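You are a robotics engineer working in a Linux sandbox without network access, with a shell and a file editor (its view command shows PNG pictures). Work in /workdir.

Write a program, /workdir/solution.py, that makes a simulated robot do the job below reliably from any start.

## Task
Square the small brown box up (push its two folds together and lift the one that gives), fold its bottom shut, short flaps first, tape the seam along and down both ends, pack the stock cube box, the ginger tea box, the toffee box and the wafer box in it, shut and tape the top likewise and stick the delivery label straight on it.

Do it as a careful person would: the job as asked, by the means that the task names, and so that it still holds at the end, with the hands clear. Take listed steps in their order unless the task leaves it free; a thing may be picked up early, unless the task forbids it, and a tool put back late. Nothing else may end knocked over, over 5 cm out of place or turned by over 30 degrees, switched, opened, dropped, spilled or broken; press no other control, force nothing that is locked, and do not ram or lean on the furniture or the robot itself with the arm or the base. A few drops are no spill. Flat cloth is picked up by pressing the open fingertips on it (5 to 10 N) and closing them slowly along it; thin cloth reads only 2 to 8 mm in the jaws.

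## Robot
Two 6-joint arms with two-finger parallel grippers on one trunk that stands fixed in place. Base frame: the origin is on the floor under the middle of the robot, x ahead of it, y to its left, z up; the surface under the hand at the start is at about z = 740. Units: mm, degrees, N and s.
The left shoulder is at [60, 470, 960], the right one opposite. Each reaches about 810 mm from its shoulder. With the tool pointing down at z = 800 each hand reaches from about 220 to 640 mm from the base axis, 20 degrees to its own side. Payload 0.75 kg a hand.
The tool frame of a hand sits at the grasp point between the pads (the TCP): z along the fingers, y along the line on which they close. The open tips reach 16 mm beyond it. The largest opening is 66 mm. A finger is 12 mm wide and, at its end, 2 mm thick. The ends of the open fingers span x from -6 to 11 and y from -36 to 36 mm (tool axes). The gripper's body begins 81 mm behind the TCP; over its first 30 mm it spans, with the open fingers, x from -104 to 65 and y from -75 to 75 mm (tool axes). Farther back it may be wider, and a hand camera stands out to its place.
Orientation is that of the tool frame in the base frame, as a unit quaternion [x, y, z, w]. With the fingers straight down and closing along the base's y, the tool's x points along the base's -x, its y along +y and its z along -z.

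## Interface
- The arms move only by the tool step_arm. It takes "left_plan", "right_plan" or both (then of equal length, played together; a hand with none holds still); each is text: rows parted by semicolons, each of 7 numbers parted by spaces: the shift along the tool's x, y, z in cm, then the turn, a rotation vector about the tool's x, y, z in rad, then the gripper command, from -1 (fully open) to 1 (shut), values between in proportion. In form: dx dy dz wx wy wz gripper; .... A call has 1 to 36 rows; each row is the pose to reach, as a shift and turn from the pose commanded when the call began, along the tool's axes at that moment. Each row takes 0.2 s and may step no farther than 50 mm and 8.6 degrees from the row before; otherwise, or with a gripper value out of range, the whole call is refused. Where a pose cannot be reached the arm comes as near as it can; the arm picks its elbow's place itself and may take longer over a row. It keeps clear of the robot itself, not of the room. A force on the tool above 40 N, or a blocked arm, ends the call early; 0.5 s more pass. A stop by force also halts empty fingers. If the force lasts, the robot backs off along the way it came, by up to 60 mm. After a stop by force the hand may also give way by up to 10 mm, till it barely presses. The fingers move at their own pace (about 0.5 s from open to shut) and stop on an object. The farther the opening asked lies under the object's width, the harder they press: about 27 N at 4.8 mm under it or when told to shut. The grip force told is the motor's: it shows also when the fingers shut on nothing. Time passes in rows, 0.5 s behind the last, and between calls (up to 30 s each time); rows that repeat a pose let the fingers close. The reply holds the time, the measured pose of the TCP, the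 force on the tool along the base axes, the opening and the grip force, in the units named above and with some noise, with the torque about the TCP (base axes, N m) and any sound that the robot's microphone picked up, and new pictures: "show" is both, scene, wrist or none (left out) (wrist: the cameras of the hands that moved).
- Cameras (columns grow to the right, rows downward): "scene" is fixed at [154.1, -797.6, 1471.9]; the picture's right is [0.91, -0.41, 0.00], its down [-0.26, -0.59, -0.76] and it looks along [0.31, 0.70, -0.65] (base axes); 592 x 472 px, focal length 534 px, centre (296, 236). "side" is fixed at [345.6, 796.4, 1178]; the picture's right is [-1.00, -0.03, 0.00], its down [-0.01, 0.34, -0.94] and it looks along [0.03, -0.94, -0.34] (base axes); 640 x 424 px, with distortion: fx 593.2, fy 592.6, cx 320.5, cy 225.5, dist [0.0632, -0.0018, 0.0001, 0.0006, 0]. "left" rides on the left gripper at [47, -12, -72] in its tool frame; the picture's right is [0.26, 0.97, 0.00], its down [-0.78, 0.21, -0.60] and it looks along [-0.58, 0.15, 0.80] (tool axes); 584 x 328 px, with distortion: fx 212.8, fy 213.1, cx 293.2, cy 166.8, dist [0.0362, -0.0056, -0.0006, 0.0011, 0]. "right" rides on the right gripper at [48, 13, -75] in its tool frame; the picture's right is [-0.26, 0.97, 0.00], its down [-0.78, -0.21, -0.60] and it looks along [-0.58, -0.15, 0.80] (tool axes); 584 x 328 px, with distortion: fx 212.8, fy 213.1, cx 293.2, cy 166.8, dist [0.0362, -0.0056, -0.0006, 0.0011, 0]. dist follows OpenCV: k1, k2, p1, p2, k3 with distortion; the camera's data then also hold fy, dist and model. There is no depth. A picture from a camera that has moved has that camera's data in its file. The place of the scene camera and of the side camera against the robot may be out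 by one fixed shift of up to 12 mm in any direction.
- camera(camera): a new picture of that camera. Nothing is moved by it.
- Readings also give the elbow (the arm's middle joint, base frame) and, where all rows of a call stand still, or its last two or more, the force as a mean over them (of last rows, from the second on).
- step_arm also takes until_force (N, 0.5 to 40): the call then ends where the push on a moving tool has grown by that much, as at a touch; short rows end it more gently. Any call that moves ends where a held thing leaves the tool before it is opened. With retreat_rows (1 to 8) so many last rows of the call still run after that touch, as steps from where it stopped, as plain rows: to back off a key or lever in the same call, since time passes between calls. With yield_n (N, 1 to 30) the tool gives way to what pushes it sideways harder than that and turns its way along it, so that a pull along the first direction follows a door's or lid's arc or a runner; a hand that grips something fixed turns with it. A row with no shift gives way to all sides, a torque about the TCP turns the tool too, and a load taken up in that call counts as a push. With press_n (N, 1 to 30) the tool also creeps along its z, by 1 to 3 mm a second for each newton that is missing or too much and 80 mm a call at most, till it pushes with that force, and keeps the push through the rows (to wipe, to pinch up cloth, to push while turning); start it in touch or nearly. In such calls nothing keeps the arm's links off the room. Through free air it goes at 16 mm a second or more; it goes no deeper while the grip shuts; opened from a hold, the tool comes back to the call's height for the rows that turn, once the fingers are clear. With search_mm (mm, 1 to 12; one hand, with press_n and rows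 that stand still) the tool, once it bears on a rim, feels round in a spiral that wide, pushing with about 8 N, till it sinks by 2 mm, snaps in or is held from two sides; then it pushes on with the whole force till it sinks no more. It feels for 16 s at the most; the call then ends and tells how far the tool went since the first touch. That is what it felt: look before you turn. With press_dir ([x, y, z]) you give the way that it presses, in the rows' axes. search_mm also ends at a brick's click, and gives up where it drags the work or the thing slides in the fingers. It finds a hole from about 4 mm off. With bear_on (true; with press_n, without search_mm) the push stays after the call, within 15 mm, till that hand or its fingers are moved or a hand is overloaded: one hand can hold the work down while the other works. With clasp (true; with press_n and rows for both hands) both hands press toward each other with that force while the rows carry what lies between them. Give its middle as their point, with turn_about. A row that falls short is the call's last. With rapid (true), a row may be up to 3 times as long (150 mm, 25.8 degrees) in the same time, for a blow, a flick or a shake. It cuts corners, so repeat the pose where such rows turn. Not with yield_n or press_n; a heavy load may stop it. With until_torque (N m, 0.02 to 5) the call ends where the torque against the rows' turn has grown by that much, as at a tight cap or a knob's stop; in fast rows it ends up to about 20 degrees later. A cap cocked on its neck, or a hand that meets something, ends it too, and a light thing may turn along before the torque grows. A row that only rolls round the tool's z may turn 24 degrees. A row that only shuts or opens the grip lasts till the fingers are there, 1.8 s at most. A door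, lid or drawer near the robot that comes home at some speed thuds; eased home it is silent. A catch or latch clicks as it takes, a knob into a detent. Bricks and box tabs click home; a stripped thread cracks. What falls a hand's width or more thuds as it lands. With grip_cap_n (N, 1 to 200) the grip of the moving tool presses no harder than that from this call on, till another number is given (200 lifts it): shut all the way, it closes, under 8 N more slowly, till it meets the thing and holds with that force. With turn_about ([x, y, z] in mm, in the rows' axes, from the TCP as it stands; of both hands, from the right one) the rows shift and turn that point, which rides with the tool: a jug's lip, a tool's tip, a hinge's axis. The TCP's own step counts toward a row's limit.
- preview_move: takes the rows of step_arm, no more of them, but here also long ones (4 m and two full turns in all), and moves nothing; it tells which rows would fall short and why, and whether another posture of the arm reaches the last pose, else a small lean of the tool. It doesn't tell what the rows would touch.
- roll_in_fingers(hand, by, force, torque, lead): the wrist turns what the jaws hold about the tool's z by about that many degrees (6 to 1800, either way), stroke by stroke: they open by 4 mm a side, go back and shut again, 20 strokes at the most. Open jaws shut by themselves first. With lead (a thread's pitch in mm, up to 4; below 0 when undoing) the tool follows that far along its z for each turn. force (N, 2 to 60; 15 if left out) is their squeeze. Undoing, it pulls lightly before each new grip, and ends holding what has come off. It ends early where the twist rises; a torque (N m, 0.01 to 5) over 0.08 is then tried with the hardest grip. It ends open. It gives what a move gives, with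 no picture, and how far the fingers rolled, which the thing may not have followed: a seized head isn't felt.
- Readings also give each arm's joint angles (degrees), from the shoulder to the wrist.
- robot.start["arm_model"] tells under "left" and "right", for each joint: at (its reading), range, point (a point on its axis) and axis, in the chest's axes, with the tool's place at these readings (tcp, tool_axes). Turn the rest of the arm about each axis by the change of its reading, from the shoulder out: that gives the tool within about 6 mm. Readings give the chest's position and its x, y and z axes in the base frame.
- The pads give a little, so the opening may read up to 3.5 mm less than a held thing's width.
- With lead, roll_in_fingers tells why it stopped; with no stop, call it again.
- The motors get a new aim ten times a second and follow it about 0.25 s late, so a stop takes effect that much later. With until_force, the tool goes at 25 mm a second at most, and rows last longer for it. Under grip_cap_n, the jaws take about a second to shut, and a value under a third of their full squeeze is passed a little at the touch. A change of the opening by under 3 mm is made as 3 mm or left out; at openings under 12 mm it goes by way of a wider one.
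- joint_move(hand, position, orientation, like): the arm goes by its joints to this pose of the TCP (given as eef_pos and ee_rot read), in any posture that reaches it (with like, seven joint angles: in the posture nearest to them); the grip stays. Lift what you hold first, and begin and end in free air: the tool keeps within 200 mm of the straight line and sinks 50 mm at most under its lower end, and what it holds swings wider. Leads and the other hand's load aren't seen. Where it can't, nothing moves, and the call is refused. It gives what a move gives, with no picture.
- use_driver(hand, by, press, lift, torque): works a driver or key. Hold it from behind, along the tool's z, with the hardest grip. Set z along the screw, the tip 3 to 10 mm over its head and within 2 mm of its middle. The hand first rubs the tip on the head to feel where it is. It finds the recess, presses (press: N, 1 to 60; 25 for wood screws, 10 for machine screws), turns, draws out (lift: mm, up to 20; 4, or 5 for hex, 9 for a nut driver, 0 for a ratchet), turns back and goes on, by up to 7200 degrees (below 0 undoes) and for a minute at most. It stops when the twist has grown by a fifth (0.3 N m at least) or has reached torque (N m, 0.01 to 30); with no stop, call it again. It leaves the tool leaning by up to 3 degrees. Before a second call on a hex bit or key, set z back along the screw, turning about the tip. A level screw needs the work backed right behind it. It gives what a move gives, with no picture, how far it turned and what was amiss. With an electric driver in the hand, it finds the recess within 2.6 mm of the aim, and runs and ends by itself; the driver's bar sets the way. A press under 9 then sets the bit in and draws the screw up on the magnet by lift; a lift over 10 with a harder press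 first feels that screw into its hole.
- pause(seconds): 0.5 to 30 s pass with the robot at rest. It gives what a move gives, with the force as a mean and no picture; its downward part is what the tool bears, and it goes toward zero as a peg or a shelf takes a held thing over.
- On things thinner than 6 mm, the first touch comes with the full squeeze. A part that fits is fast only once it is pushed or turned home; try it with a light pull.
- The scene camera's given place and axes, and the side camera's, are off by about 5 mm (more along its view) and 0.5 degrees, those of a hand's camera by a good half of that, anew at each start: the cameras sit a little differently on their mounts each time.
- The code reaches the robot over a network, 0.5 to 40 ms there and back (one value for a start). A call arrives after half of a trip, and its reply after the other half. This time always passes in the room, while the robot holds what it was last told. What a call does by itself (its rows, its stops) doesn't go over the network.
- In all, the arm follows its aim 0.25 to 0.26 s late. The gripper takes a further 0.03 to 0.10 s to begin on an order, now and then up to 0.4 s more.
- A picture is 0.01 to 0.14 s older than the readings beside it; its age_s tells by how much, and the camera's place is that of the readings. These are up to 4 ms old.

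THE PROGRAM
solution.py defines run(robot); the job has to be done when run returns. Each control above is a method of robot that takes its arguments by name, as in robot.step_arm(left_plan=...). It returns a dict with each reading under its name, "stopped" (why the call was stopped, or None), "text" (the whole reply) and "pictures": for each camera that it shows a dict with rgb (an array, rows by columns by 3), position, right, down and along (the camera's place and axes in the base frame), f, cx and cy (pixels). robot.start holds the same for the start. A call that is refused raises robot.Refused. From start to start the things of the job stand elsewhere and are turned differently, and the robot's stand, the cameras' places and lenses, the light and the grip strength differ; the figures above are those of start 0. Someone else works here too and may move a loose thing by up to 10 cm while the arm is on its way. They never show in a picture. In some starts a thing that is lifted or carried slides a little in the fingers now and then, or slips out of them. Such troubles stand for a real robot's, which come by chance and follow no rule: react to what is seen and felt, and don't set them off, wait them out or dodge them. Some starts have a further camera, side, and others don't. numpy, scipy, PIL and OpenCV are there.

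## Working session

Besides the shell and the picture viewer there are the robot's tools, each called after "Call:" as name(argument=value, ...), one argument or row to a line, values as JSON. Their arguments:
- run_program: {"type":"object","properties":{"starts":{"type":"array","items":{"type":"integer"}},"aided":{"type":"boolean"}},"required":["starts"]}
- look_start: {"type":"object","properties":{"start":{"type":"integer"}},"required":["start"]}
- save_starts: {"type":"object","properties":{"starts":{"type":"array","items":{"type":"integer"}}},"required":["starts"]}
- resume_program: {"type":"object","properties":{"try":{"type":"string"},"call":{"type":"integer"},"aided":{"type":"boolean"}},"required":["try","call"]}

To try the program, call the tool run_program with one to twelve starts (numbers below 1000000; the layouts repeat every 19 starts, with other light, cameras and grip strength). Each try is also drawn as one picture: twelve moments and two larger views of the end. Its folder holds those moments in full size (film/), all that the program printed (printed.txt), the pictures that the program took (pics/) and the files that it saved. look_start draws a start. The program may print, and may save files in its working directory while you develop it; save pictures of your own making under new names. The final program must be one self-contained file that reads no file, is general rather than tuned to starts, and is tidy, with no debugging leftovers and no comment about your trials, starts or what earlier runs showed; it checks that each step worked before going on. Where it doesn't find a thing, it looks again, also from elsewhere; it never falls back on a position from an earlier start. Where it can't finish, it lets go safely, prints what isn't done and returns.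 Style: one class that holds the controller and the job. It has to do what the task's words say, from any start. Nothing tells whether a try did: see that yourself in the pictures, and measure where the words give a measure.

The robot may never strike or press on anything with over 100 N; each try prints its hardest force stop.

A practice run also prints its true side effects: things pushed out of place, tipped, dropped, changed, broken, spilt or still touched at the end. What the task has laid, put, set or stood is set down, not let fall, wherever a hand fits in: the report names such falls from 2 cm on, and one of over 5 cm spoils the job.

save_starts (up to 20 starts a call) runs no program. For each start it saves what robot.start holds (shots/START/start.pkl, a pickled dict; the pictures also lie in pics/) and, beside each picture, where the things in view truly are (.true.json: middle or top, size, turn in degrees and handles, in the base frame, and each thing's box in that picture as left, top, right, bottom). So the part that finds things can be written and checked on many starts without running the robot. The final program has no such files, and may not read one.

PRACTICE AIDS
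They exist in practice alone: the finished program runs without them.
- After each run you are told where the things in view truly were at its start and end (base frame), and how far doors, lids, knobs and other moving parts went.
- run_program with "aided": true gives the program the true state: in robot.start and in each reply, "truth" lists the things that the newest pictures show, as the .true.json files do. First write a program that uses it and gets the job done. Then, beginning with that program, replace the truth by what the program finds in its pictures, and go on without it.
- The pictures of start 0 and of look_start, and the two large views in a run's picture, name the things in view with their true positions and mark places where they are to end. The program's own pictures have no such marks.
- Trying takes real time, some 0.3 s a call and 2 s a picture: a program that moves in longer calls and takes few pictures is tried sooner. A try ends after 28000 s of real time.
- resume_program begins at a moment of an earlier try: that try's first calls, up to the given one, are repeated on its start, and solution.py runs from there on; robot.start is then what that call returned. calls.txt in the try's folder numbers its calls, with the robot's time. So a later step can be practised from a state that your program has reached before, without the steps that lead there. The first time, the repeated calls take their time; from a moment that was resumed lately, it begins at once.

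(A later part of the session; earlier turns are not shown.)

```bash
cd /workdir && cat src/b_see.py src/b_things.py src/d_look.py src/e_find.py
```

```text
# ------------------------------------------------------------------ pictures

# Colours as log(R / G) and log(B / G). Dark and white are greys, told apart by their brightness.
COLOURS = ['table', 'grey', 'card', 'tape', 'yellow', 'green', 'red', 'blue', 'dark', 'white', 'hidden']
SWATCHES = np.array([(0, -.15, .08), (1, 0, -.04), (1, .02, -.12), (2, .18, -.32), (2, .26, -.45), (3, .38, -.8),
                     (3, .38, -.6), (4, .17, -1), (4, .1, -.62), (5, -.45, -.6), (5, -.25, -.32), (6, .9, -.2),
                     (6, .45, -.1), (7, -.38, .38)], np.float32)


def chroma(rgb, blur=.8):
    logs = np.log(cv2.GaussianBlur(rgb, (0, 0), blur) + 12)
    return logs[..., ::2] - logs[..., 1:2]


def colour_cast(rgb):
    """A camera's cast, told by the card in one of its pictures."""
    away = chroma(rgb).reshape(-1, 2) - SWATCHES[3, 1:]
    return .7 * np.median(np.vstack([away[np.linalg.norm(away, axis=1) < .14], np.zeros((300, 2), np.float32)]), 0)


def classify(rgb, cast):
    """The colour of each pixel, as its place in COLOURS."""
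    hues = chroma(rgb) - cast
    distances = ((hues[:, :, None] - SWATCHES[:, 1:]) ** 2).sum(-1)
    colours = SWATCHES[distances.argmin(-1), 0].astype(np.uint8)
    light = cv2.GaussianBlur(rgb[..., 1], (0, 0), .8)
    table = np.median(np.append(light[(colours == 0) & (light > 70)], [130] * 500))
    colours[(colours < 2) & (light < .5 * table)] = COLOURS.index('dark')
    colours[(colours < 2) & (np.abs(hues - SWATCHES[1, 1:]).sum(-1) < .18) & (light > min(1.3 * table, 220))] = COLOURS.index('white')
    return colours


def evidence(view, look):
    """For each pixel 1, 0 or -1: it has a colour named in look before the slash, after it, or another."""
    if look not in view:
        own, doubtful = (np.isin(view['colours'], [COLOURS.index(name) for name in names.split()])
                         for names in (look + ' hidden').split('/'))
        own = cv2.morphologyEx(own.astype(np.uint8), cv2.MORPH_CLOSE, np.ones((11 if look.startswith('white') else 5,) * 2))
        if look != CARD:
            cv2.fillPoly(own, cv2.findContours(own, cv2.RETR_EXTERNAL, cv2.CHAIN_APPROX_SIMPLE)[0], 1)
        view[look] = np.where(own, 1, doubtful - 1).astype(np.float32)
    return view[look]


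def project(view, camera, points):
    seen = (points - camera[:3, 3]) @ camera[:3, :3]
    return seen[:, :2] / np.maximum(seen[:, 2:], 15) * view['focus'] + view['centre']


def rays(view, pixels):
    """Directions of pixels in the camera's frame."""
    return unit(np.concatenate([(pixels - view['centre']) / view['focus'], np.ones_like(pixels[..., :1])], -1))


def outline(view, pixels, groups):
    """The mask that convex shapes cover, and the corners round each. A group lists a shape's rows of pixels."""
    mask = np.zeros(view['colours'].shape, np.uint8)
    hulls = [group[cv2.convexHull(pixels[group].astype(np.float32), returnPoints=False)[:, 0]] for group in groups]
    for hull in hulls:
        cv2.fillConvexPoly(mask, np.rint(pixels[hull] * 8).astype(np.int32), 1, shift=3)
    return mask, hulls


def edges(view, look, pixels, groups, width):
    """Seeks the picture's edges across a model's outline.

    Gives A and b such that A @ pixels.ravel() - b are the distances to them, and the number of places sought.
    """
    mask, hulls = outline(view, pixels, groups)
    first, second = np.concatenate(hulls), np.concatenate([np.roll(hull, -1) for hull in hulls])
    counts = (np.linalg.norm(pixels[second] - pixels[first], axis=1) / 5).astype(int)
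    share = np.concatenate([(np.arange(n) + .75) / (n + .5) for n in counts])[:, None]
    first, second = np.repeat(first, counts), np.repeat(second, counts)
    points = pixels[first] * (1 - share) + pixels[second] * share
    normals = unit(pixels[second] - pixels[first]) @ [[0, -1], [1, 0]]

    def across(image, steps, order=0):
        return map_coordinates(image, (points[:, None] + steps[..., None] * normals[:, None]).T[::-1], order=order).T

    steps = np.arange(-width - 4., width + 5)
    profile = across(evidence(view, look), steps)
    sought = ~across(mask, np.array([2., 4.])).any(1) & (np.abs(profile[:, width + 2:width + 7]).min(1) > 0)
    step = np.lib.stride_tricks.sliding_window_view(profile, 8, 1) @ [1, 1, 1, 1, -1, -1, -1, -1]
    worth = np.where(step >= 6, np.cumsum(profile, 1)[:, 3:-4] - .5 * np.abs(steps[3:-4]), -999)
    found = steps[3:-4][worth.argmax(1)] + .5
    shades = np.stack([across(layer, found[:, None] + np.arange(-4., 5), 1) for layer in view['layers']], -1)
    slope = np.maximum((np.diff(shades, axis=1) * (shades[:, -2:-1] - shades[:, 1:2])).sum(-1), 1e-3) ** 3
    found += slope @ np.arange(-3.5, 4) / slope.sum(1)
    good = ~across(mask, np.array([2., 4.])).any(1) & (step.max(1, initial=0) >= 6)
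    A = np.zeros((len(points), *pixels.shape))
    A[np.arange(len(A)), first], A[np.arange(len(A)), second] = normals * (1 - share), normals * share
    return A[good].reshape(-1, pixels.size), ((points * normals).sum(1) + found)[good], (sought | good).sum()


def grown(mask, pixels):
    return cv2.dilate(mask.astype(np.uint8), cv2.getStructuringElement(cv2.MORPH_ELLIPSE, (2 * pixels + 1,) * 2)) > 0

# ------------------------------------------------------------------ the things
# A thing is known by a vector x that begins with its place on the table and its heading.
# Its model is a dict from looks (see evidence) to convex shapes, each given by its corners.

CARD = 'card tape/yellow green red blue'
GOODS = {'stock cube box': ('yellow', (75, 48, 30)), 'ginger tea box': ('green', (80, 52, 40)),
         'toffee box': ('red', (78, 50, 32)), 'wafer box': ('blue', (80, 54, 38))}
FACES = ([0, 1, 2], [0, 2, 1], [1, 2, 0])
GUN_HEIGHT, FEEDER_HEIGHT = 769, 815.3
ROLLER = np.array([141, -49, 0.])


def flat_model(x):
    """The flat carton about its middle: x from its left fold to its right one, y toward its top flaps."""
    sheets = [(-184, 7, -35, 12, 124), (-33, 12.5, 183, 12.5, 128), (-184, 1, 34, 1, 128), (36, 1, 184, 4, 124)]
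    shapes = [apply(lying(x), [(u, s * half, z) for u, z in ((left, low), (right, high)) for s in (1, -1)])
              for left, low, right, high, half in sheets]
    return {CARD: shapes + [corners(block(lying(x), [-183, -123, 4], [183, 123, 7]))]}


def flat_solids(x):
    return [block(lying(x), [-185, -128, 0], [185, 128, 13])]


def goods_solids(name, x):
    """One of the goods; x[3] tells on which face it lies."""
    half = np.array(GOODS[name][1])[FACES[round(x[3])]] / 2
    return [(lying(x, TABLE + half[2]), half)]


def goods_look(name):
    others = [colour for colour, _ in GOODS.values() if colour != GOODS[name][0]]
    return GOODS[name][0] + '/white ' + ' '.join(others)


def gun_model(G):
    """The tape gun: x from its handle to its roller, z along the axis of the roll."""
    def disc(radius, low, high):
        return apply(G, [(36 + radius * cos(a), 9.5 + radius * sin(a), z) for a in range(0, 360, 15) for z in (low, high)])
    handle = [(x, -18 + s * y, t * z) for x in (-152.5, -23) for y, z in ((11, 11), (7, 16))
              for s in (1, -1) for t in (1, -1)]
    return {'tape red/card white': [disc(54.3, -24, 24)], 'red/white': [disc(37, 25, 26), apply(G, handle)]}


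def gun_balls(grip):
    """Balls that cover the gun, in the frame of a tool that holds it."""
    balls = np.array([(35, 11, 0, 58), (95, -25, 0, 36), (135, -42, 0, 32), (-70, -18, 0, 22), (-105, -18, 0, 22),
                      (-138, -18, 0, 22)], float)
    return np.column_stack([apply(inv(grip), balls[:, :3]), balls[:, 3]])


def gun_solids(x):
    G = lying(x, GUN_HEIGHT)
    roll = [block(G @ pose([36, 10, 0], rot(UP, a)), [-50, -27, -29], [50, 27, 29]) for a in (0, 60, 120)]
    return roll + [block(G, [-154, -30, -29], [-20, -6, 16]), block(G, [80, -62, -29], [154, 10, 27])]


def label_solid(L):
    return block(L, [-57, -38, 0], [57, 38, 0])


def feeder_solids(x):
    return [block(lying(x, FEEDER_HEIGHT), [-33, -60, -75], [85, 60, -1]), label_solid(lying(x, FEEDER_HEIGHT))]


def leaflet_solids(x, depth=150):
    return [block(lying(x) @ pose(R=rot(EY, 25)), [0, -212, 0], [depth, 212, 300])]


def thing(solids, look, height, distance, slant, model=None, extras=()):
    """How to see a thing: at what height to aim, from how far, how slanted, and the spread of its further numbers."""
    return dict(solids=solids, look=look, height=height, distance=distance, slant=slant, spread=[40, 40, 20, *extras],
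                model=model or (lambda x: {look: [corners(solid) for solid in solids(x)]}))


THINGS = {
    'flat': thing(flat_solids, CARD, 750, (330, 450), (0, 35), flat_model),
    'tube': thing(partial(box_solids, 'tube'), CARD, 820, (340, 480), (25, 55), extras=[20, 2, 2, 2, 2]),
    'inverted': thing(partial(box_solids, 'inverted'), CARD, 870, (380, 480), (45, 65), extras=[4, 3, 3, 3, 3]),
    'upright': thing(partial(box_solids, 'upright'), CARD, 820, (340, 460), (40, 60), extras=[1, 3, 3, 3, 3]),
    'tape gun': thing(gun_solids, 'tape/', 780, (200, 290), (0, 30), lambda x: gun_model(lying(x, GUN_HEIGHT))),
    'feeder': thing(feeder_solids, 'white/', FEEDER_HEIGHT, (180, 280), (0, 40),
                    lambda x: {'white/': [corners(feeder_solids(x)[1])]}),
    'label': thing(lambda x: [label_solid(lying(x, BOX_HEIGHT['upright'] + TOP + 1))], 'white/', 846, (190, 290), (0, 45)),
    'leaflet': thing(leaflet_solids, 'white/', 800, (400, 500), (20, 60),
                     lambda x: {'white/card tape grey': [corners(leaflet_solids(x, 0)[0])]}),
    **{name: thing(partial(goods_solids, name), goods_look(name), 765, (190, 290), (0, 30), extras=[.01])
       for name in GOODS}}
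STANCES = ('flat', 'tube', 'inverted', 'upright')

    # -------------------------------------------------------------- looking

    def viewpoints(self, hand, target, distance, slant, ignore=(), headings=(0, 360), below=-17, count=300):
        """Postures from which the hand's camera has a free sight of a point, so many degrees below its axis."""
        found, chance, solids = [], self.random.uniform, self.obstacles(ignore)
        theirs, sizes = self.balls(OTHER[hand], self.wanted[OTHER[hand]])
        for _ in range(count):
            along = lean(rot(UP, chance(*headings)) @ EX, chance(*slant))
            eye = target - chance(*distance) * along
            camera = pose(eye, rot(along, chance(0, 360)) @ axes(along, x=EX) @ rot(EX, below))
            postures = [q for q in self.postures(hand, camera @ inv(self.mount[hand])) if self.ease(q[None]) > 10]
            sight = np.linspace(eye, target - 70 * along, 12)
            if postures and (np.linalg.norm(sight[:, None] - theirs, axis=2) - sizes).min() > 30 \
                    and all(block_distance(sight, solid).min() > 15 for solid in solids):
                found += postures
        found = np.reshape(found, (-1, 6))
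        return found[(self.clearance(hand, found, opening=OPEN) > 35) & (found[:, 2] < 2.5)] if len(found) else found

    def picture(self, hand):
        """A view from a hand's camera: straightened, sorted by colour, with the arms marked as hiding it."""
        shot = self.call('camera', camera=hand)['pictures'][hand]
        view = dict(hand=hand, joints=self.joints(hand), focus=np.array([shot['f'], shot.get('fy', shot['f'])]),
                    centre=np.array([shot['cx'], shot['cy']]) - .5)
        lens = np.vstack([np.column_stack([np.diag(view['focus']), view['centre']]), UP])
        rgb = cv2.undistort(shot['rgb'], lens, np.array(shot.get('dist', [0] * 5), float)).astype(np.float32)
        colours = view['colours'] = classify(rgb, self.cast.setdefault(hand, colour_cast(rgb)))
        fingers = np.vstack([(FINGER + [0, self.reading[hand + '_width'] / 2, 0]) * [1, s, 1] for s in (1, -1)])
        fingers = outline(view, project(view, self.mount[hand], fingers), np.arange(len(fingers)).reshape(2, -1))[0]
        other, (height, width) = OTHER[hand], colours.shape
        centres, radii = self.balls(other, self.joints(other), held=np.zeros((0, 4)))
        centres = apply(inv(self.camera(view)), centres[0])
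        sight = rays(view, np.stack(np.meshgrid(np.arange(1.5, width, 4), np.arange(1.5, height, 4)), -1))
        beside = np.sqrt(np.abs((centres ** 2).sum(1) - np.maximum(sight @ centres.T, 0) ** 2)) - radii
        beside = cv2.resize(beside.min(-1), (width, height))
        plain = grown(~grown(~np.isin(colours, [COLOURS.index('grey'), COLOURS.index('dark')]) & (fingers == 0), 2), 3)
        vivid = np.isin(colours, [COLOURS.index(name) for name in ('yellow', 'green', 'red', 'blue')])
        hidden = ~vivid & ((fingers > 0) | (beside < -2)) | plain & (grown(fingers, 20) | (beside < 30))
        colours[hidden | grown(rgb.max(-1) == 0, 2)] = COLOURS.index('hidden')
        return dict(view, rgb=rgb, layers=[*cv2.split(chroma(rgb, .4)), rgb[..., 1] / 500])

    def camera(self, view):
        return self.tool(view['hand'], view['joints']) @ self.mount[view['hand']]

    def drawn(self, views, model):
        """The pixels of a model's corners in each view, and for each look the rows of its shapes."""
        shapes = [shape for look in model for shape in model[look]]
        rows = iter(np.split(np.arange(sum(map(len, shapes))), np.cumsum([len(shape) for shape in shapes])))
        pixels = np.array([project(view, self.camera(view), np.vstack(shapes)) for view in views])
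        return pixels, {look: [next(rows) for _ in model[look]] for look in model}

    def cover(self, views, model):
        """The sum of the evidence that a model covers."""
        pixels, groups = self.drawn(views, model)
        total = 0
        for (view, seen), look in itertools.product(zip(views, pixels), groups):
            mask = outline(view, seen, groups[look])[0]
            total += cv2.mean(evidence(view, look), mask)[0] * cv2.countNonZero(mask)
        return total

    def search(self, views, model, guesses, steps):
        """The parameters, climbed to from the best of some guesses, with which a model covers most evidence.

        Those from the fifth on are the angles of flaps, which may hardly show: they change only for a clear gain.
        """
        def worth(x):
            return self.cover(views, model(x)) - np.minimum(40 * np.abs(x - guesses[0])[4:], 350).sum()
        results = []
        for score, x in sorted(((worth(x), x) for x in guesses), key=lambda r: -r[0])[:3]:
            for scale in (1, .5, .25, .12):
                before = None
                while before != score:
                    before = score
                    for step in np.vstack([np.diag(steps), -np.diag(steps)]) * scale:
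                        trial = worth(x + step) if step.any() else score
                        if trial > score + 2:
                            score, x = trial, x + step
            results.append((score, np.array(x, float)))
        return max(results, key=lambda r: r[0])[1]

    def refine(self, views, model, x, spread, prior=None, widths=(10, 6, 3, 2)):
        """Fits a model's outline to the edges in the views.

        Gives its numbers, for each view how many edge points it hit and sought, and how unsure each number is.
        """
        prior = x if prior is None else prior
        for width in widths:
            pixels, groups = self.drawn(views, model(x))
            slopes = np.stack([self.drawn(views, model(x + d))[0] - pixels for d in .01 * np.eye(len(x))], -1) / .01
            found = [(k, *edges(view, look, pixels[k], groups[look], width))
                     for k, view in enumerate(views) for look in groups]
            misses = np.concatenate([A @ pixels[k].ravel() - b for k, A, b, _ in found])
            J = np.vstack([A @ slopes[k].reshape(-1, len(x)) for k, A, _, _ in found])
            step, stiff = np.zeros(len(x)), (max(width / 3, 1) / np.array(spread, float)) ** 2
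            for scale in (1, .5, .3, .25, .25):
                weighted = J.T / (1 + ((misses + J @ step) / (scale * width)) ** 2)
                step = -np.linalg.solve(weighted @ J + np.diag(stiff), weighted @ misses + stiff * (x - prior))
            x = x + step
        owners = np.concatenate([[k] * len(b) for k, _, b, _ in found]).astype(int)
        hits = np.bincount(owners, np.abs(misses + J @ step) < 1.5, len(views))
        sought = np.bincount([k for k, *_ in found], [sought for *_, sought in found])
        return x, hits, sought, np.sqrt(np.diag(np.linalg.inv(weighted @ J + np.diag(stiff))))

    def blobs(self, views, look, height, low, high):
        """Where patches of a look lie at some height, within these bounds of x and y."""
        found = []
        for view in views:
            camera = self.camera(view)
            _, _, stats, middles = cv2.connectedComponentsWithStats(cv2.erode((evidence(view, look) > 0).astype(np.uint8), None))
            for sight in rays(view, middles[1:][stats[1:, 4] > 40]) @ camera[:3, :3].T:
                point = (camera[:3, 3] + sight * (height - camera[2, 3]) / min(sight[2], -.01))[:2]
                if (point > low).all() and (point < high).all():
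                    found.append(point)
        return found

    # -------------------------------------------------------------- finding things

    def note(self, name, x):
        """Keeps what is known of a thing; the box is one thing in whichever stance."""
        self.known[name] = np.array(x, float)
        if name in STANCES:
            self.stance = name
        if name != 'label':
            self.solids['box' if name in STANCES else name] = THINGS[name]['solids'](self.known[name])

    def fit(self, views, name, guesses):
        """A thing's numbers as some views show them, and whether its outline matches them well."""
        model, spread = THINGS[name]['model'], np.array(THINGS[name]['spread'])
        x = self.search(views, model, guesses, np.r_[20, 20, 10, np.where(spread[3:] > 10, 24, 0)])
        x, hits, sought, doubt = self.refine(views, model, x, spread)
        return x, hits.sum() > max(.5 * sought.sum(), 12) and doubt[:3].max() < 2

    def spot(self, views, name, low, high, headings, extras=()):
        """Guesses at a thing's numbers, from the patches of its colour between two corners of the table."""
        patches = self.blobs(views, THINGS[name]['look'], THINGS[name]['height'], low, high)
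        return [np.r_[p, a, extras] for p in patches for a in headings]

    def see(self, hand, name, here=False, otherwise=None):
        """Finds a thing anew with a hand's camera: from where that is, if here, and else or then from elsewhere.

        For the box, otherwise gives the angles that some flaps have if they are not as they should be.
        """
        kind, before, views = THINGS[name], self.known[name], []
        x = before
        for attempt in range(4):
            if attempt or not here:
                if attempt > 1 and OTHER[hand] not in self.busy:
                    self.park(OTHER[hand])
                fan = 22 + 15 * attempt if name in BOX_HEIGHT else 180
                places = self.viewpoints(hand, np.r_[x[:2], kind['height']], np.add(kind['distance'], [0, 60 * attempt]),
                                         np.add(kind['slant'], [0, 5 * attempt]),
                                         ('box' if name in (*STANCES, 'label') else name,),
                                         heading(x[:2] - SHOULDER[hand][:2]) + np.array([-fan, fan]))
                places = [q for q in places if all(apart(self.tool(hand, q), self.tool(hand, view['joints']))[1] > 35
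                                                   for view in views)]
                if not places:
                    continue
                self.opening[hand] = OPEN
                self.travel(hand, min(places, key=lambda q: np.abs(q - self.wanted[hand]).sum()))
            views = views[-1:] + [self.picture(hand)]
            turns = (0, 45, 90, 135) if name in GOODS else before[2] + np.array([-25, 0, 25])
            guesses = [before] + [guess for face in (range(3) if name in GOODS and attempt else [None])
                                  for guess in self.spot(views, name, before[:2] - 130 - 60 * attempt, before[:2] + 130 + 60 * attempt,
                                                         turns, before[3:] if face is None else face)]
            x, sure = self.fit(views, name, guesses + [with_flaps(guess, otherwise) for guess in guesses if otherwise])
            if sure:
                self.note(name, x)
                return x
        raise Trouble('the %s is not to be seen' % ('box' if name in STANCES else name))

    def unmoved(self, hand, name):
        """Whether, seen from where a hand is, a thing still stands where it was found."""
        kind, before = THINGS[name], self.known[name]
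        x, hits, sought, _ = self.refine([self.picture(hand)], kind['model'], before, np.minimum(kind['spread'], 4),
                                         widths=(16, 8, 4, 3))
        return hits[0] >= .3 * sought[0] - 3 and np.linalg.norm(x[:2] - before[:2]) < (16 if name in STANCES else 8)

    def adjust(self, views, x, widths):
        """Fits the flat carton's place and the errors of both arms and their cameras to views of the carton."""
        def model(x):
            for hand, errors in zip(SIDE, x[3:].reshape(2, 15)):
                self.offset[hand], self.base[hand] = np.radians(errors[:6]), errors[6:9]
                self.mount[hand] = shifted(MOUNT[hand], errors[9:12]) @ pose(R=cv2.Rodrigues(np.radians(errors[12:]))[0])
            return flat_model(x)
        spread = [1e4] * 3 + [.8, .8, .8, 3, 3, 3, 12, 5, 5, 5, 4, 4, .3, .3, .3] * 2
        x, hits, sought, _ = self.refine(views, model, x, spread, np.r_[x[:3], np.zeros(30)], widths)
        model(x)
        return x, hits / np.maximum(sought, 1)

    def overview(self, shift):
        """Pictures of the whole table from both hands, high above it."""
        def above(hand, pitch):
            R = rot(EY, -pitch) @ rot(UP, -15 * SIDE[hand]) @ DOWN
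            return pose([310 + 2 * pitch, 230 * SIDE[hand] - 100 + shift, 1110], R)
        views = []
        for hand in sorted(SIDE, key=lambda h: -self.arm_gap(h, self.postures(h, above(h, -5))[0])[0]):
            self.reach(hand, [above(hand, -5), above(hand, 15)])
        for pitch in (-5, 15):
            self.move({hand: [above(hand, pitch)] * 2 for hand in SIDE})
            views += [self.picture(hand) for hand in SIDE]
        return views

    def tour(self, hand, target, count=7):
        """Pictures of a point from postures that differ as much as they can."""
        places, chosen, views = self.viewpoints(hand, target, (200, 430), (0, 55), ('unseen',), count=1200), [self.wanted[hand]], []
        for _ in range(min(count, len(places))):
            chosen.append(places[np.linalg.norm((places[:, None] - chosen) * [2, 2, 2, 1, 1.5, .7], axis=2).min(1).argmax()])
        chosen = chosen[1:]
        while chosen:
            self.travel(hand, chosen.pop(np.argmin([np.abs(q - self.wanted[hand]).sum() for q in chosen])))
            views.append(self.picture(hand))
        return views

    def survey(self):
        """Calibrates both arms on the flat carton's outline, and finds everything on the table."""
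        self.solids['unseen'] = [block(pose(), [175, -800, 700], [900, 600, 830]), block(pose(), [640, -800, 700], [900, 600, 1050])]
        views = self.overview(self.random.uniform(-60, 60) if self.cast else 0)
        guesses = self.spot(views, 'flat', (120, -600), (680, 100), range(-135, -40, 30))
        if not guesses:
            raise Trouble('the flat box is not to be seen')
        x = np.r_[self.search(views, flat_model, guesses, [24, 24, 12]), np.zeros(30)]
        x, _ = self.adjust(views, x, (40, 30, 20, 10, 5, 3))
        for hand in SIDE:
            self.park(OTHER[hand])
            views += self.tour(hand, apply(lying(x), [-60 * SIDE[hand], 0, 0]))
        x, shares = self.adjust(views, x, (30, 20, 10, 5, 3, 2, 2))
        if np.sort(shares)[2] < .45:
            raise Trouble('the pictures of the flat box do not agree')
        self.note('flat', x[:3])
        areas = {'tape gun': ((200, -850), (780, -200), (-30, 0, 30, 60)), 'feeder': ((380, -150), (780, 450), (-30, 0, 30)),
                 'leaflet': ((550, -750), (1100, 250), (-30, 0, 30)),
                 **{name: ((170, -220), (740, 480), (0, 45, 90, 135), 0) for name in GOODS}}
        for name, area in areas.items():
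            guesses, model = self.spot(views[:4], name, *area), THINGS[name]['model']
            if not guesses and name != 'leaflet':
                raise Trouble('the %s is not to be seen' % name)
            if name == 'feeder':
                model = lambda x: {**THINGS['feeder']['model'](x), 'dark/white grey': [corners(feeder_solids(x)[0])]}
            if guesses:
                rough = self.search(views[:4], model, guesses, np.r_[24, 24, 12, np.zeros(len(guesses[0]) - 3)])
                self.note(name, self.fit(views, name, [rough])[0])
        del self.solids['unseen']
```

```bash
cd /workdir && cat dev/dev.py; cat lg lt trs mk.sh mk2.sh; cat exp/j1.py exp/j2.py; ls runs | tail -20; nproc; free -g
```

```text
import pickle, copy, os, sys, time, json, glob, traceback
np.set_printoptions(precision=1, suppress=True, linewidth=200)
BOX = 'small brown box'; GUN = 'red tape gun'
def fmt(v): return '[' + ' '.join('%.0f' % a for a in np.ravel(v)) + ']'
class Dev(Packer):
    """logging, truth and resume; every step stores the state so that resume=(try, k) goes on from step k"""
    def __init__(self, robot, resume=None, last=99, once=False):
        self.n = 0; self.truth = {}; self.k = 0
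        Packer.__init__(self, robot) if not resume else None
        if resume:
            self.__dict__.update(pickle.load(open('/workdir/runs/%s/m%s.pkl' % resume, 'rb'))); self.robot = robot
        else:
            for t in robot.start.get('truth') or []: self.truth[t['name']] = dict(t, n=0)
        self.first, self.last, self.once = self.k, last, once
    def log(self, *a):
        open('log.txt', 'a').write(' '.join(' '.join(map(str, a)).split()) + '\n')
    def steps(self):
        return Packer.steps(self)[self.first:self.last + 1]
    def attempt(self, what, step):
        names = [w for w, _ in Packer.steps(self)]
        if what in names:
            self.k = names.index(what)
            if not os.path.exists('m%d.pkl' % self.k): self.mark(self.k)
        def logged():
            try: step()
            except Exception as e:
                self.log('TROUBLE', self.n, what, repr(e)[:200], ['%s:%d' % (f.name, f.lineno) for f in traceback.extract_tb(sys.exc_info()[2])][1:]); raise
        ok = Packer.attempt(self, what, logged)
        if not ok:
            self.snap('scene')
            if self.once: raise StopIteration
        return ok
    def work(self):
        try: Packer.work(self); self.k += 1; self.mark(self.k)
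        except StopIteration: pass
    def where(self):
        f, out = sys._getframe(2), []
        while f and f.f_code.co_name != 'logged':
            if f.f_code.co_name not in ('play', 'call', 'both', '<listcomp>', '_run_module_as_main', '_run_code', '<module>') and f.f_lineno < Dev.__init__.__code__.co_firstlineno: out.append((f.f_code.co_name, f.f_lineno))
            f = f.f_back
        return '/'.join(n for n, _ in out[::-1]) + (':%d' % out[min(1, len(out) - 1)][1] if out else '')
    def call(self, control, **a):
        self.n += 1
        r = Packer.call(self, control, **a); moved = []
        for t in r.get('truth') or []:
            old = self.truth.get(t['name'], {}); ref = old.get('ref')
            if 'yaw' in t and (t['name'] == BOX or not t['name'].startswith(BOX)):
                now = np.r_[t['centre'], t['yaw'], t['tilt']]
                if ref is not None and np.abs(now - ref).max() > 1.5: moved.append(t['name']); ref = now
                if ref is None: ref = now
            self.truth[t['name']] = dict(t, n=self.n, ref=ref)
        if control == 'step_arm': self.tell(self.where(), [h[0] for h in SIDE if h + '_plan' in a], moved)
        else:
            if moved: self.tell('camera', '', moved)
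            self.shot = r['pictures'][a['camera']]
            pickle.dump(dict(p=self.shot, cam=a['camera'], q={h: self.joints(h) for h in SIDE}, truth=r.get('truth'), offset=self.offset, base=self.base, mount=self.mount, cast=self.cast, known=self.known, stance=self.stance, where=self.where(), width={h: self.reading[h + '_width'] for h in SIDE}), open('%03d.pk' % self.n, 'wb'))
        for line in r['text'].split('\n'):
            k = line.split(':')[0]
            if not (k.startswith(('left_', 'right_', 'chest', 'clock', 'taken', 'stops so far')) or 'allow a turn' in k): self.log('  >', self.n, line[:250])
        return r
    chunk = 0
    def roll(self, steps, mm=6):
        for part in ([steps[:2], steps[2:]] if mm == 4 else [steps[:1], steps[1:2], steps[2:]] if len(steps) == 4 else [steps]): Packer.roll(self, part, mm)
    def play(self, paths, **o):
        n = len(next(iter(paths.values())))
        for i in range(0, n, self.chunk or n): Packer.play(self, {h: p[i:i + (self.chunk or n)] for h, p in paths.items()}, **o)
    def mark(self, name):
        d = {k: v for k, v in self.__dict__.items() if k not in ('robot', 'shot')}
        d['reading'] = {k: v for k, v in self.reading.items() if k != 'pictures'}
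        pickle.dump(d, open('m%s.pkl' % name, 'wb')); self.log('MARK', name, 'call', self.n, 't=%.0f' % self.reading['clock'])
    def snap(self, cam):
        self.call('camera', camera=cam)
    def refine(self, *a, **k):
        r = Packer.refine(self, *a, **k)
        self.log('  fit', self.n, self.where(), np.round(r[0][:8], 1), 'hits', fmt(r[1]), 'of', fmt(r[2]), 'doubt %.1f' % r[3][:3].max())
        return r
    def see(self, hand, name, *a, **k):
        x = Packer.see(self, hand, name, *a, **k); t = self.true_x(name)
        self.log('  SAW', name, fmt(x), '' if t is None else 'error ' + fmt(np.r_[x[:2] - t[:2], wrap(x[2] - t[2], 180)]))
        return x
    def true_x(self, name):
        try:
            if name == 'flat': F = true_flat({n: t for n, t in self.truth.items() if t['n'] >= self.n - 1}); return np.r_[apply(F, [185, 0, 0])[:2], heading(F[:, 0])]
            if name in STANCES:
                T = self.true_box(2); return np.r_[T[:2, 3], self.truth[BOX]['yaw'] + (90 if name == 'tube' else 0)]
            t = self.truth[{'tape gun': GUN, 'feeder': 'delivery label', 'label': 'delivery label'}.get(name, name)]
            return np.r_[t['centre'][:2], t['yaw'] + (90 if name in ('feeder', 'label') else 0)]
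        except Exception: return None
    def tell(self, tag, hands='lr', things=()):
        r = self.reading; s = '%d %s t=%.0f' % (self.n, tag, r['clock'])
        for h in SIDE:
            if h[0] in hands: s += ' | %s %s e%s F%s w%.1f' % (h[0].upper(), fmt(self.at(h)[:3, 3]), fmt(self.at(h)[:3, 3] - self.aim(h)[:3, 3]), fmt(r[h + '_contact_force']), r[h + '_width']) + (' g%.0f' % r[h + '_grasp_force'] if 'jaws' in tag else '')
        ang = {''.join(w[0] for w in n.split()[3:]): t['now'] for n, t in sorted(self.truth.items()) if 'now' in t and t['n'] == self.n}
        old = self.__dict__.setdefault('ang', {}); ang = {k: v for k, v in ang.items() if abs(v - old.get(k, 0)) > 1.5}; old.update(ang)
        s += ' | ' + ' '.join('%s %.0f' % a for a in ang.items() if a[0] not in ('bw', 'rw') or 'lw' not in ang)
        for n in things:
            t = self.truth[n]; s += ' | %s %s y%d t%d' % (n[:5], fmt(t['centre']), t['yaw'], t['tilt'])
            if n == GUN and 'roll' in tag: s = s[:s.rindex('|') + 2] + gunpose(self)
        if 'roll' in tag: s += ' box %s' % (fmt(apply(inv(self.box()), self.true_box()[:3, 3])))
        self.log(s)
    def true_box(self, fresh=1):
        """origin in the middle, X left->right, Y to the top flaps, Z front->back"""
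        M = {'front': (0, 0, -76.75), 'back': (0, 0, 76.75), 'left': (-111.75, 0, 0), 'right': (111.75, 0, 0)}; A = []; P = []
        last = max(t['n'] for n, t in self.truth.items() if n.startswith(BOX))
        for n, t in self.truth.items():
            w = n.split()[3:]
            if not n.startswith(BOX) or t['n'] < last - fresh + 1 or w == ['inside']: continue
            if not w: A.append(M['front']); P.append(t['centre'])
            elif w[1] == 'wall': A.append(M[w[0]]); P.append(t['centre'])
            else: A.append(np.add(M[w[0]], [0, (51 if w[0] in ('front', 'back') else 47) * (1 if w[1] == 'top' else -1), 0])); P.append(t['pivot'])
        A, P = np.array(A, float), np.array(P, float)
        R = Rotation.align_vectors(P - P.mean(0), A - A.mean(0))[0].as_matrix()
        return pose(P.mean(0) - R @ A.mean(0), R)
def gunpose(b):
    t = b.truth[GUN]; c = np.array(t['centre'], float); h = np.array(t['handles'], float).ravel()[:3] - c; Bi = inv(b.box())
    h = Bi[:3, :3] @ h; phi = math.degrees(math.atan2(h[2], -h[0])) + 11; zz = cos(t['tilt']); r = apply(Bi, c) + Rotation.align_vectors([unit(h), [0, -1, zz]], [unit([-88, -18, 0]), UP], weights=[10, 1])[0].apply(ROLLER)
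    return 'phi %.0f t%.0f roller %s fk %s' % (phi, t['tilt'], fmt(r), fmt(apply(Bi @ b.at('right') @ inv(b.grip), ROLLER)))
def true_flat(T):
    loc = {'': (110, 0), ' left wall': (75, 0), ' back wall': (260, 0), ' right wall': (295, 0), ' left top flap': (75, 85), ' left bottom flap': (75, -85), ' right top flap': (295, 85), ' right bottom flap': (295, -85), ' front top flap': (110, 88.7), ' front bottom flap': (110, -88.7), ' back top flap': (260, 88.7), ' back bottom flap': (260, -88.7)}
    A = np.array([v for k, v in loc.items() if BOX + k in T]); B = np.array([T[BOX + k]['centre'][:2] for k in loc if BOX + k in T]); assert len(A) > 1
    a = A - A.mean(0); b = B - B.mean(0); R = rot(UP, math.degrees(math.atan2((a[:, 0] * b[:, 1] - a[:, 1] * b[:, 0]).sum(), (a * b).sum())))
    return pose(np.r_[B.mean(0) - R[:2, :2] @ A.mean(0), 740], R)
#!/bin/bash
# lg run from to [regex to drop]
awk -v a=$2 -v b=$3 '{n=($1=="fit"||$1==">"||$1=="TROUBLE")?$2:($1!~/^[0-9]+$/)?m:$1; m=n; if(n+0>=a&&n+0<=b)print}' /workdir/runs/$1/log.txt | grep -Ev "${4:-travel.*\| *$}" | sed -E 's/ t=[0-9]+//; s/\/move//; s/^([0-9]+ |fit [0-9]+ )([a-z_]+\/)*([a-z_]+\/[a-z_]+:)/\1\3/; s/ w66.0| w65.9| w66.1| w0.0| w0.1//g; s/ \| *$//; s/ \|//g; s/-0([] ])/0\1/g; s/; the commanded.*//; s/a move ended early: //'
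#!/bin/bash
/workdir/lg $1 $2 $3 "${4:-travel}" | sed -E 's/[a-z_\/]*roll:[0-9]+ \| //; s/R \[[-0-9 ]+\] //; s/e\[[-0-9 ]+\] //; s/roller //; s/ \|//g' | tr '\n' '~' | sed -E 's/~> [0-9]+ heard:/ </g' | tr '~' '\n'
#!/bin/bash
for d in /workdir/runs/$1_*; do echo "${d##*start}: $(grep TROUBLE $d/log.txt | sed -E "s/TROUBLE //; s/ [a-z ]*(Trouble|RuntimeError|Refused)\(./ /; s/a move ended early: (stopped in )?//; s/(; the comm| \(the read).*'\)//; s/[][',]//g" | tr '\n' ';') g$(grep -oE " g[0-9]+" $d/log.txt | tr -d ' g' | sort -n | tail -1)"; done
#!/bin/bash
cat "$@" > /workdir/solution.py && python3 -m py_compile /workdir/solution.py && rm -rf /workdir/__pycache__
#!/bin/bash
cd /workdir; ./mk.sh src/[a-y]_*.py dev/dev.py "$@"
def run(robot):
    Dev(robot, once=True).work()
def run(robot):
    Dev(robot).work()
052_start5
053_start0
053_start1
053_start12
053_start5
054_start0
054_start1
054_start5
055_start1
056_start1
057_start1
058_start1
059_start1
059_start7
060_start21
060_start25
060_start27
060_start30
060_start35
060_start7
2
               total        used        free      shared  buff/cache   available
Mem:               3           0           3           0           0           3
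Swap:              0           0           0
```

```bash
cd /workdir && ./trs 060; ls -la --time-style=full-iso runs/060_start*/log.txt runs/060_start*/m0.pkl runs/059_start1/{log.txt,m0.pkl}; ./lg 060_start21 30 80
```

```text
21: 66 the left hand cannot get at its work) square:1372 together:1262 reach:903;76 the left hand cannot get at its work) square:1372 together:1262 reach:903;86 the left hand cannot get at its work) square:1372 together:1262 reach:903; g6
25: 46 the pictures of the flat box do not agree) survey:1146;96 the pictures of the flat box do not agree) survey:1146;182 row 11 (right hand): the force on the tool passed its limit at 46 N square:1369 make_room:1364 move:881 play:1790 play:850;192 the left hand cannot get at its work) square:1372 together:1262 reach:903;202 the left hand cannot get at its work) square:1372 together:1262 reach:903; g5
27: 165 a move is out of reach) seal:1614 tape:1581 roll:1787 roll:1563 move:876;228 the tape has gaps) seal:1616;384 row 2 (left hand): the held thing left the tool pack:1457 next_goods:1447 shift_goods:1249 put:1196 move:881 play:1790 play:850;506 it was out of reach) seal:1613 shut:1519 fold_in:1505 together:1262 reach:906 travel:892 play:1790 play:850;530 it was out of reach) seal:1613 shut:1522 fold:1478 reach:906 travel:892 play:1790 play:850;538 row 17 (right hand): the force on the tool passed its limit at 43 N seal:1613 shut:1522 fold:1480 move:881 play:1790 play:850; g32
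30: 171 the tape has gaps) seal:1616;224 the tape has gaps) seal:1616;251 row 6 (right hand): the arm was blocked seal:1614 tape:1575 roll:1787 roll:1563 move:881 play:1790 play:850;254 row 6 (right hand): the arm was blocked let_go:1693 move:881 play:1790 play:850; g33
35: 56 row 7 (left hand): the held thing left the tool square:1369 make_room:1359 shift_goods:1247 lift_goods:1223 move:881 play:1790 play:850;121 the fingers missed the flap) stand_up:1396;130 the fingers missed the flap) stand_up:1396;139 the fingers missed the flap) stand_up:1396; g20
7: 167 the tape gun keeps slipping) seal:1614 tape:1572;193 row 36 (right hand): the arm was blocked seal:1614 tape:1570 put_back:1207 put:1191 reach:906 travel:892 play:1790 play:850;196 row 5 (right hand): the arm was blocked let_go:1693 move:881 play:1790 play:850;198 row 6 (right hand): the arm was blocked (hand on something outside) seal:1612 see:1802 see:1077 travel:892 play:1790 play:850;200 row 7 (right hand): the arm was blocked let_go:1695 put_back:1207 put:1191 reach:906 travel:892 play:1790 play:850; g22
-rw-r--r-- 1 agent agent 48745 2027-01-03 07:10:45.578922646 +0000 runs/059_start1/log.txt
-rw-r--r-- 1 agent agent 10508 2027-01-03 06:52:02.906441133 +0000 runs/059_start1/m0.pkl
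-rw-r--r-- 1 agent agent  8495 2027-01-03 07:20:51.632789334 +0000 runs/060_start21/log.txt
-rw-r--r-- 1 agent agent 10404 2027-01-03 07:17:48.202197966 +0000 runs/060_start21/m0.pkl
-rw-r--r-- 1 agent agent 16889 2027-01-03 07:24:02.616752639 +0000 runs/060_start25/log.txt
-rw-r--r-- 1 agent agent 10307 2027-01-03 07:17:34.060931009 +0000 runs/060_start25/m0.pkl
-rw-r--r-- 1 agent agent 62690 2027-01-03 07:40:13.577267485 +0000 runs/060_start27/log.txt
-rw-r--r-- 1 agent agent 10422 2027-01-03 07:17:33.888277979 +0000 runs/060_start27/m0.pkl
-rw-r--r-- 1 agent agent 28118 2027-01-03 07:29:46.206602909 +0000 runs/060_start30/log.txt
-rw-r--r-- 1 agent agent 10322 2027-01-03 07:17:33.682893901 +0000 runs/060_start30/m0.pkl
-rw-r--r-- 1 agent agent 14276 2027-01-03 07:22:16.606846238 +0000 runs/060_start35/log.txt
-rw-r--r-- 1 agent agent 10418 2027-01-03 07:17:49.006482468 +0000 runs/060_start35/m0.pkl
-rw-r--r-- 1 agent agent 22042 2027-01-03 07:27:02.131825739 +0000 runs/060_start7/log.txt
-rw-r--r-- 1 agent agent 10364 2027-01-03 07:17:33.765959976 +0000 runs/060_start7/m0.pkl
fit 44 survey/adjust:1144 [ 361.7 -269.9 -111.6 0.4 0.2 -0.2 -3.1 -0.9] hits [51 165 73 113 113 109 143 158 110 129 89 112 79 85 100 106 104 192] of [53 188 94 124 121 130 195 170 143 173 109 175 93 85 158 123 142 209] doubt 8.8
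fit 44 survey/fit:1159 [ 408.9 -590.2 5.7] hits [0 48 0 37 0 7 19 17 0 5 0 4 36 4 7 56 8 4] of [0 51 0 43 0 7 21 17 0 11 0 4 47 4 7 73 8 12] doubt 0.3
fit 44 survey/fit:1159 [570.8 98.1 6.7] hits [27 0 29 9 18 0 0 13 0 0 0 0 0 0 0 0 0 9] of [27 0 29 13 24 0 0 14 0 0 0 0 0 0 0 0 0 14] doubt 0.6
fit 44 survey/fit:1159 [ 669.5 -358.9 -13.2] hits [1 20 0 30 17 0 27 0 7 19 20 18 0 0 16 20 34 0] of [1 21 0 31 24 0 66 0 7 19 26 18 0 0 16 20 34 0] doubt 0.4
fit 44 survey/fit:1159 [399.9 -18.9 20.4 0. ] hits [8 12 12 7 19 8 7 9 15 18 35 0 0 0 0 0 0 24] of [13 13 19 21 24 15 7 9 17 30 41 0 0 0 0 0 0 24] doubt 0.4
fit 44 survey/fit:1159 [385.5 147.7 4.8 0. ] hits [27 14 11 9 16 0 0 0 0 0 0 0 0 0 0 0 0 21] of [28 18 17 9 17 0 0 0 0 0 0 0 0 0 0 0 0 22] doubt 0.8
fit 44 survey/fit:1159 [346.4 275. 97.2 0. ] hits [22 0 0 0 0 0 0 0 0 0 0 0 0 0 0 0 0 6] of [28 0 0 0 0 0 0 0 0 0 0 0 0 0 0 0 0 7] doubt 1.7
fit 44 survey/fit:1159 [614. -51.7 111.3 0. ] hits [9 4 4 3 14 3 0 18 16 11 0 0 0 0 0 0 0 7] of [18 6 7 3 22 19 0 34 16 16 0 0 0 0 0 0 0 7] doubt 0.5
MARK 1 call 44
fit 46 see/fit:1083 [ 362.6 -271. -111.2] hits [125] of [135] doubt 0.4
SAW flat [363 -271 -111] error [5 1 1]
fit 48 see/fit:1083 [397.9 -19.5 20.7 0. ] hits [57] of [57] doubt 0.4
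SAW stock cube box [398 -20 21 0] error [0 3 1]
50 lift_goods/take:1177 L [376 -18 807] e[-2 1 -2] F[-2 3 1]
51 take/settle:1178 L [377 -18 806] e[-1 1 -3] F[-3 4 1]
fit 52 take/unmoved:1179 [397.7 -20.3 20.8 0. ] hits [76] of [76] doubt 0.3
53 lift_goods/take:1180 L [388 -22 767] e[0 0 -1] F[-4 6 1]
54 take/jaws:1181 L [390 -24 768] e[2 -2 0] F[-1 0 0] w48.3 g6
55 shift_goods/lift_goods:1223 L [367 -14 868] e[-1 2 -7] F[0 0 -3] w48.0 stock [375 -14 856] y-158 t1
56 reach/travel:906 L [292 33 870] e[-1 1 -5] F[3 -3 -3] w48.0 stock [286 26 857] y50 t8
57 reach/travel:906 L [274 43 874] e[-1 0 -4] F[2 -4 -2] w48.0 stock [264 38 862] y16 t8
58 shift_goods/put:1194 L [276 44 809] e[1 1 -1] F[0 -2 2] w48.0 stock [266 39 797] y16 t8
59 put/settle:1195 L [276 44 808] e[1 1 -2] F[1 -1 0] w48.0
60 shift_goods/put:1196 L [275 43 768] e[1 0 0] F[1 -2 2] w47.7 stock [265 38 757] y16 t5
61 put/jaws:1198 L [275 43 766] e[0 1 -2] F[0 -1 2] w65.6 g0 stock [265 38 755] y16 t0
62 shift_goods/put:1199 L [276 45 874] e[1 2 -4] F[-1 1 -3] w65.6
64 square/make_room:1364 R [361 -284 806] e[-1 0 -5] F[0 0 -4] small [389 -209 742] y-109 t0
fit 66 see/fit:1083 [ 368.6 -275.9 -109.1] hits [129] of [134] doubt 0.5
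SAW flat [369 -276 -109] error [4 4 0]
TROUBLE 66 square the box Trouble('the left hand cannot get at its work') ['square:1372', 'together:1262', 'reach:903']
68 let_go/jaws:1689 L [276 44 875] e[1 2 -3] F[0 1 -3] w65.6 g0
fit 72 see/fit:1083 [ 369.3 -276.2 -109.2] hits [120] of [122] doubt 0.6
SAW flat [369 -276 -109] error [5 4 0]
74 square/make_room:1364 R [368 -295 807] e[-2 -1 -4] F[-1 0 -4] small [392 -215 742] y-107 t0
fit 76 see/fit:1083 [ 374.2 -288.3 -107. ] hits [112] of [127] doubt 0.5
SAW flat [374 -288 -107] error [5 -2 0]
TROUBLE 76 square the box Trouble('the left hand cannot get at its work') ['square:1372', 'together:1262', 'reach:903']
78 let_go/jaws:1689 L [301 450 1092] e[1 0 2] F[3 -1 2] w65.6 g0
```

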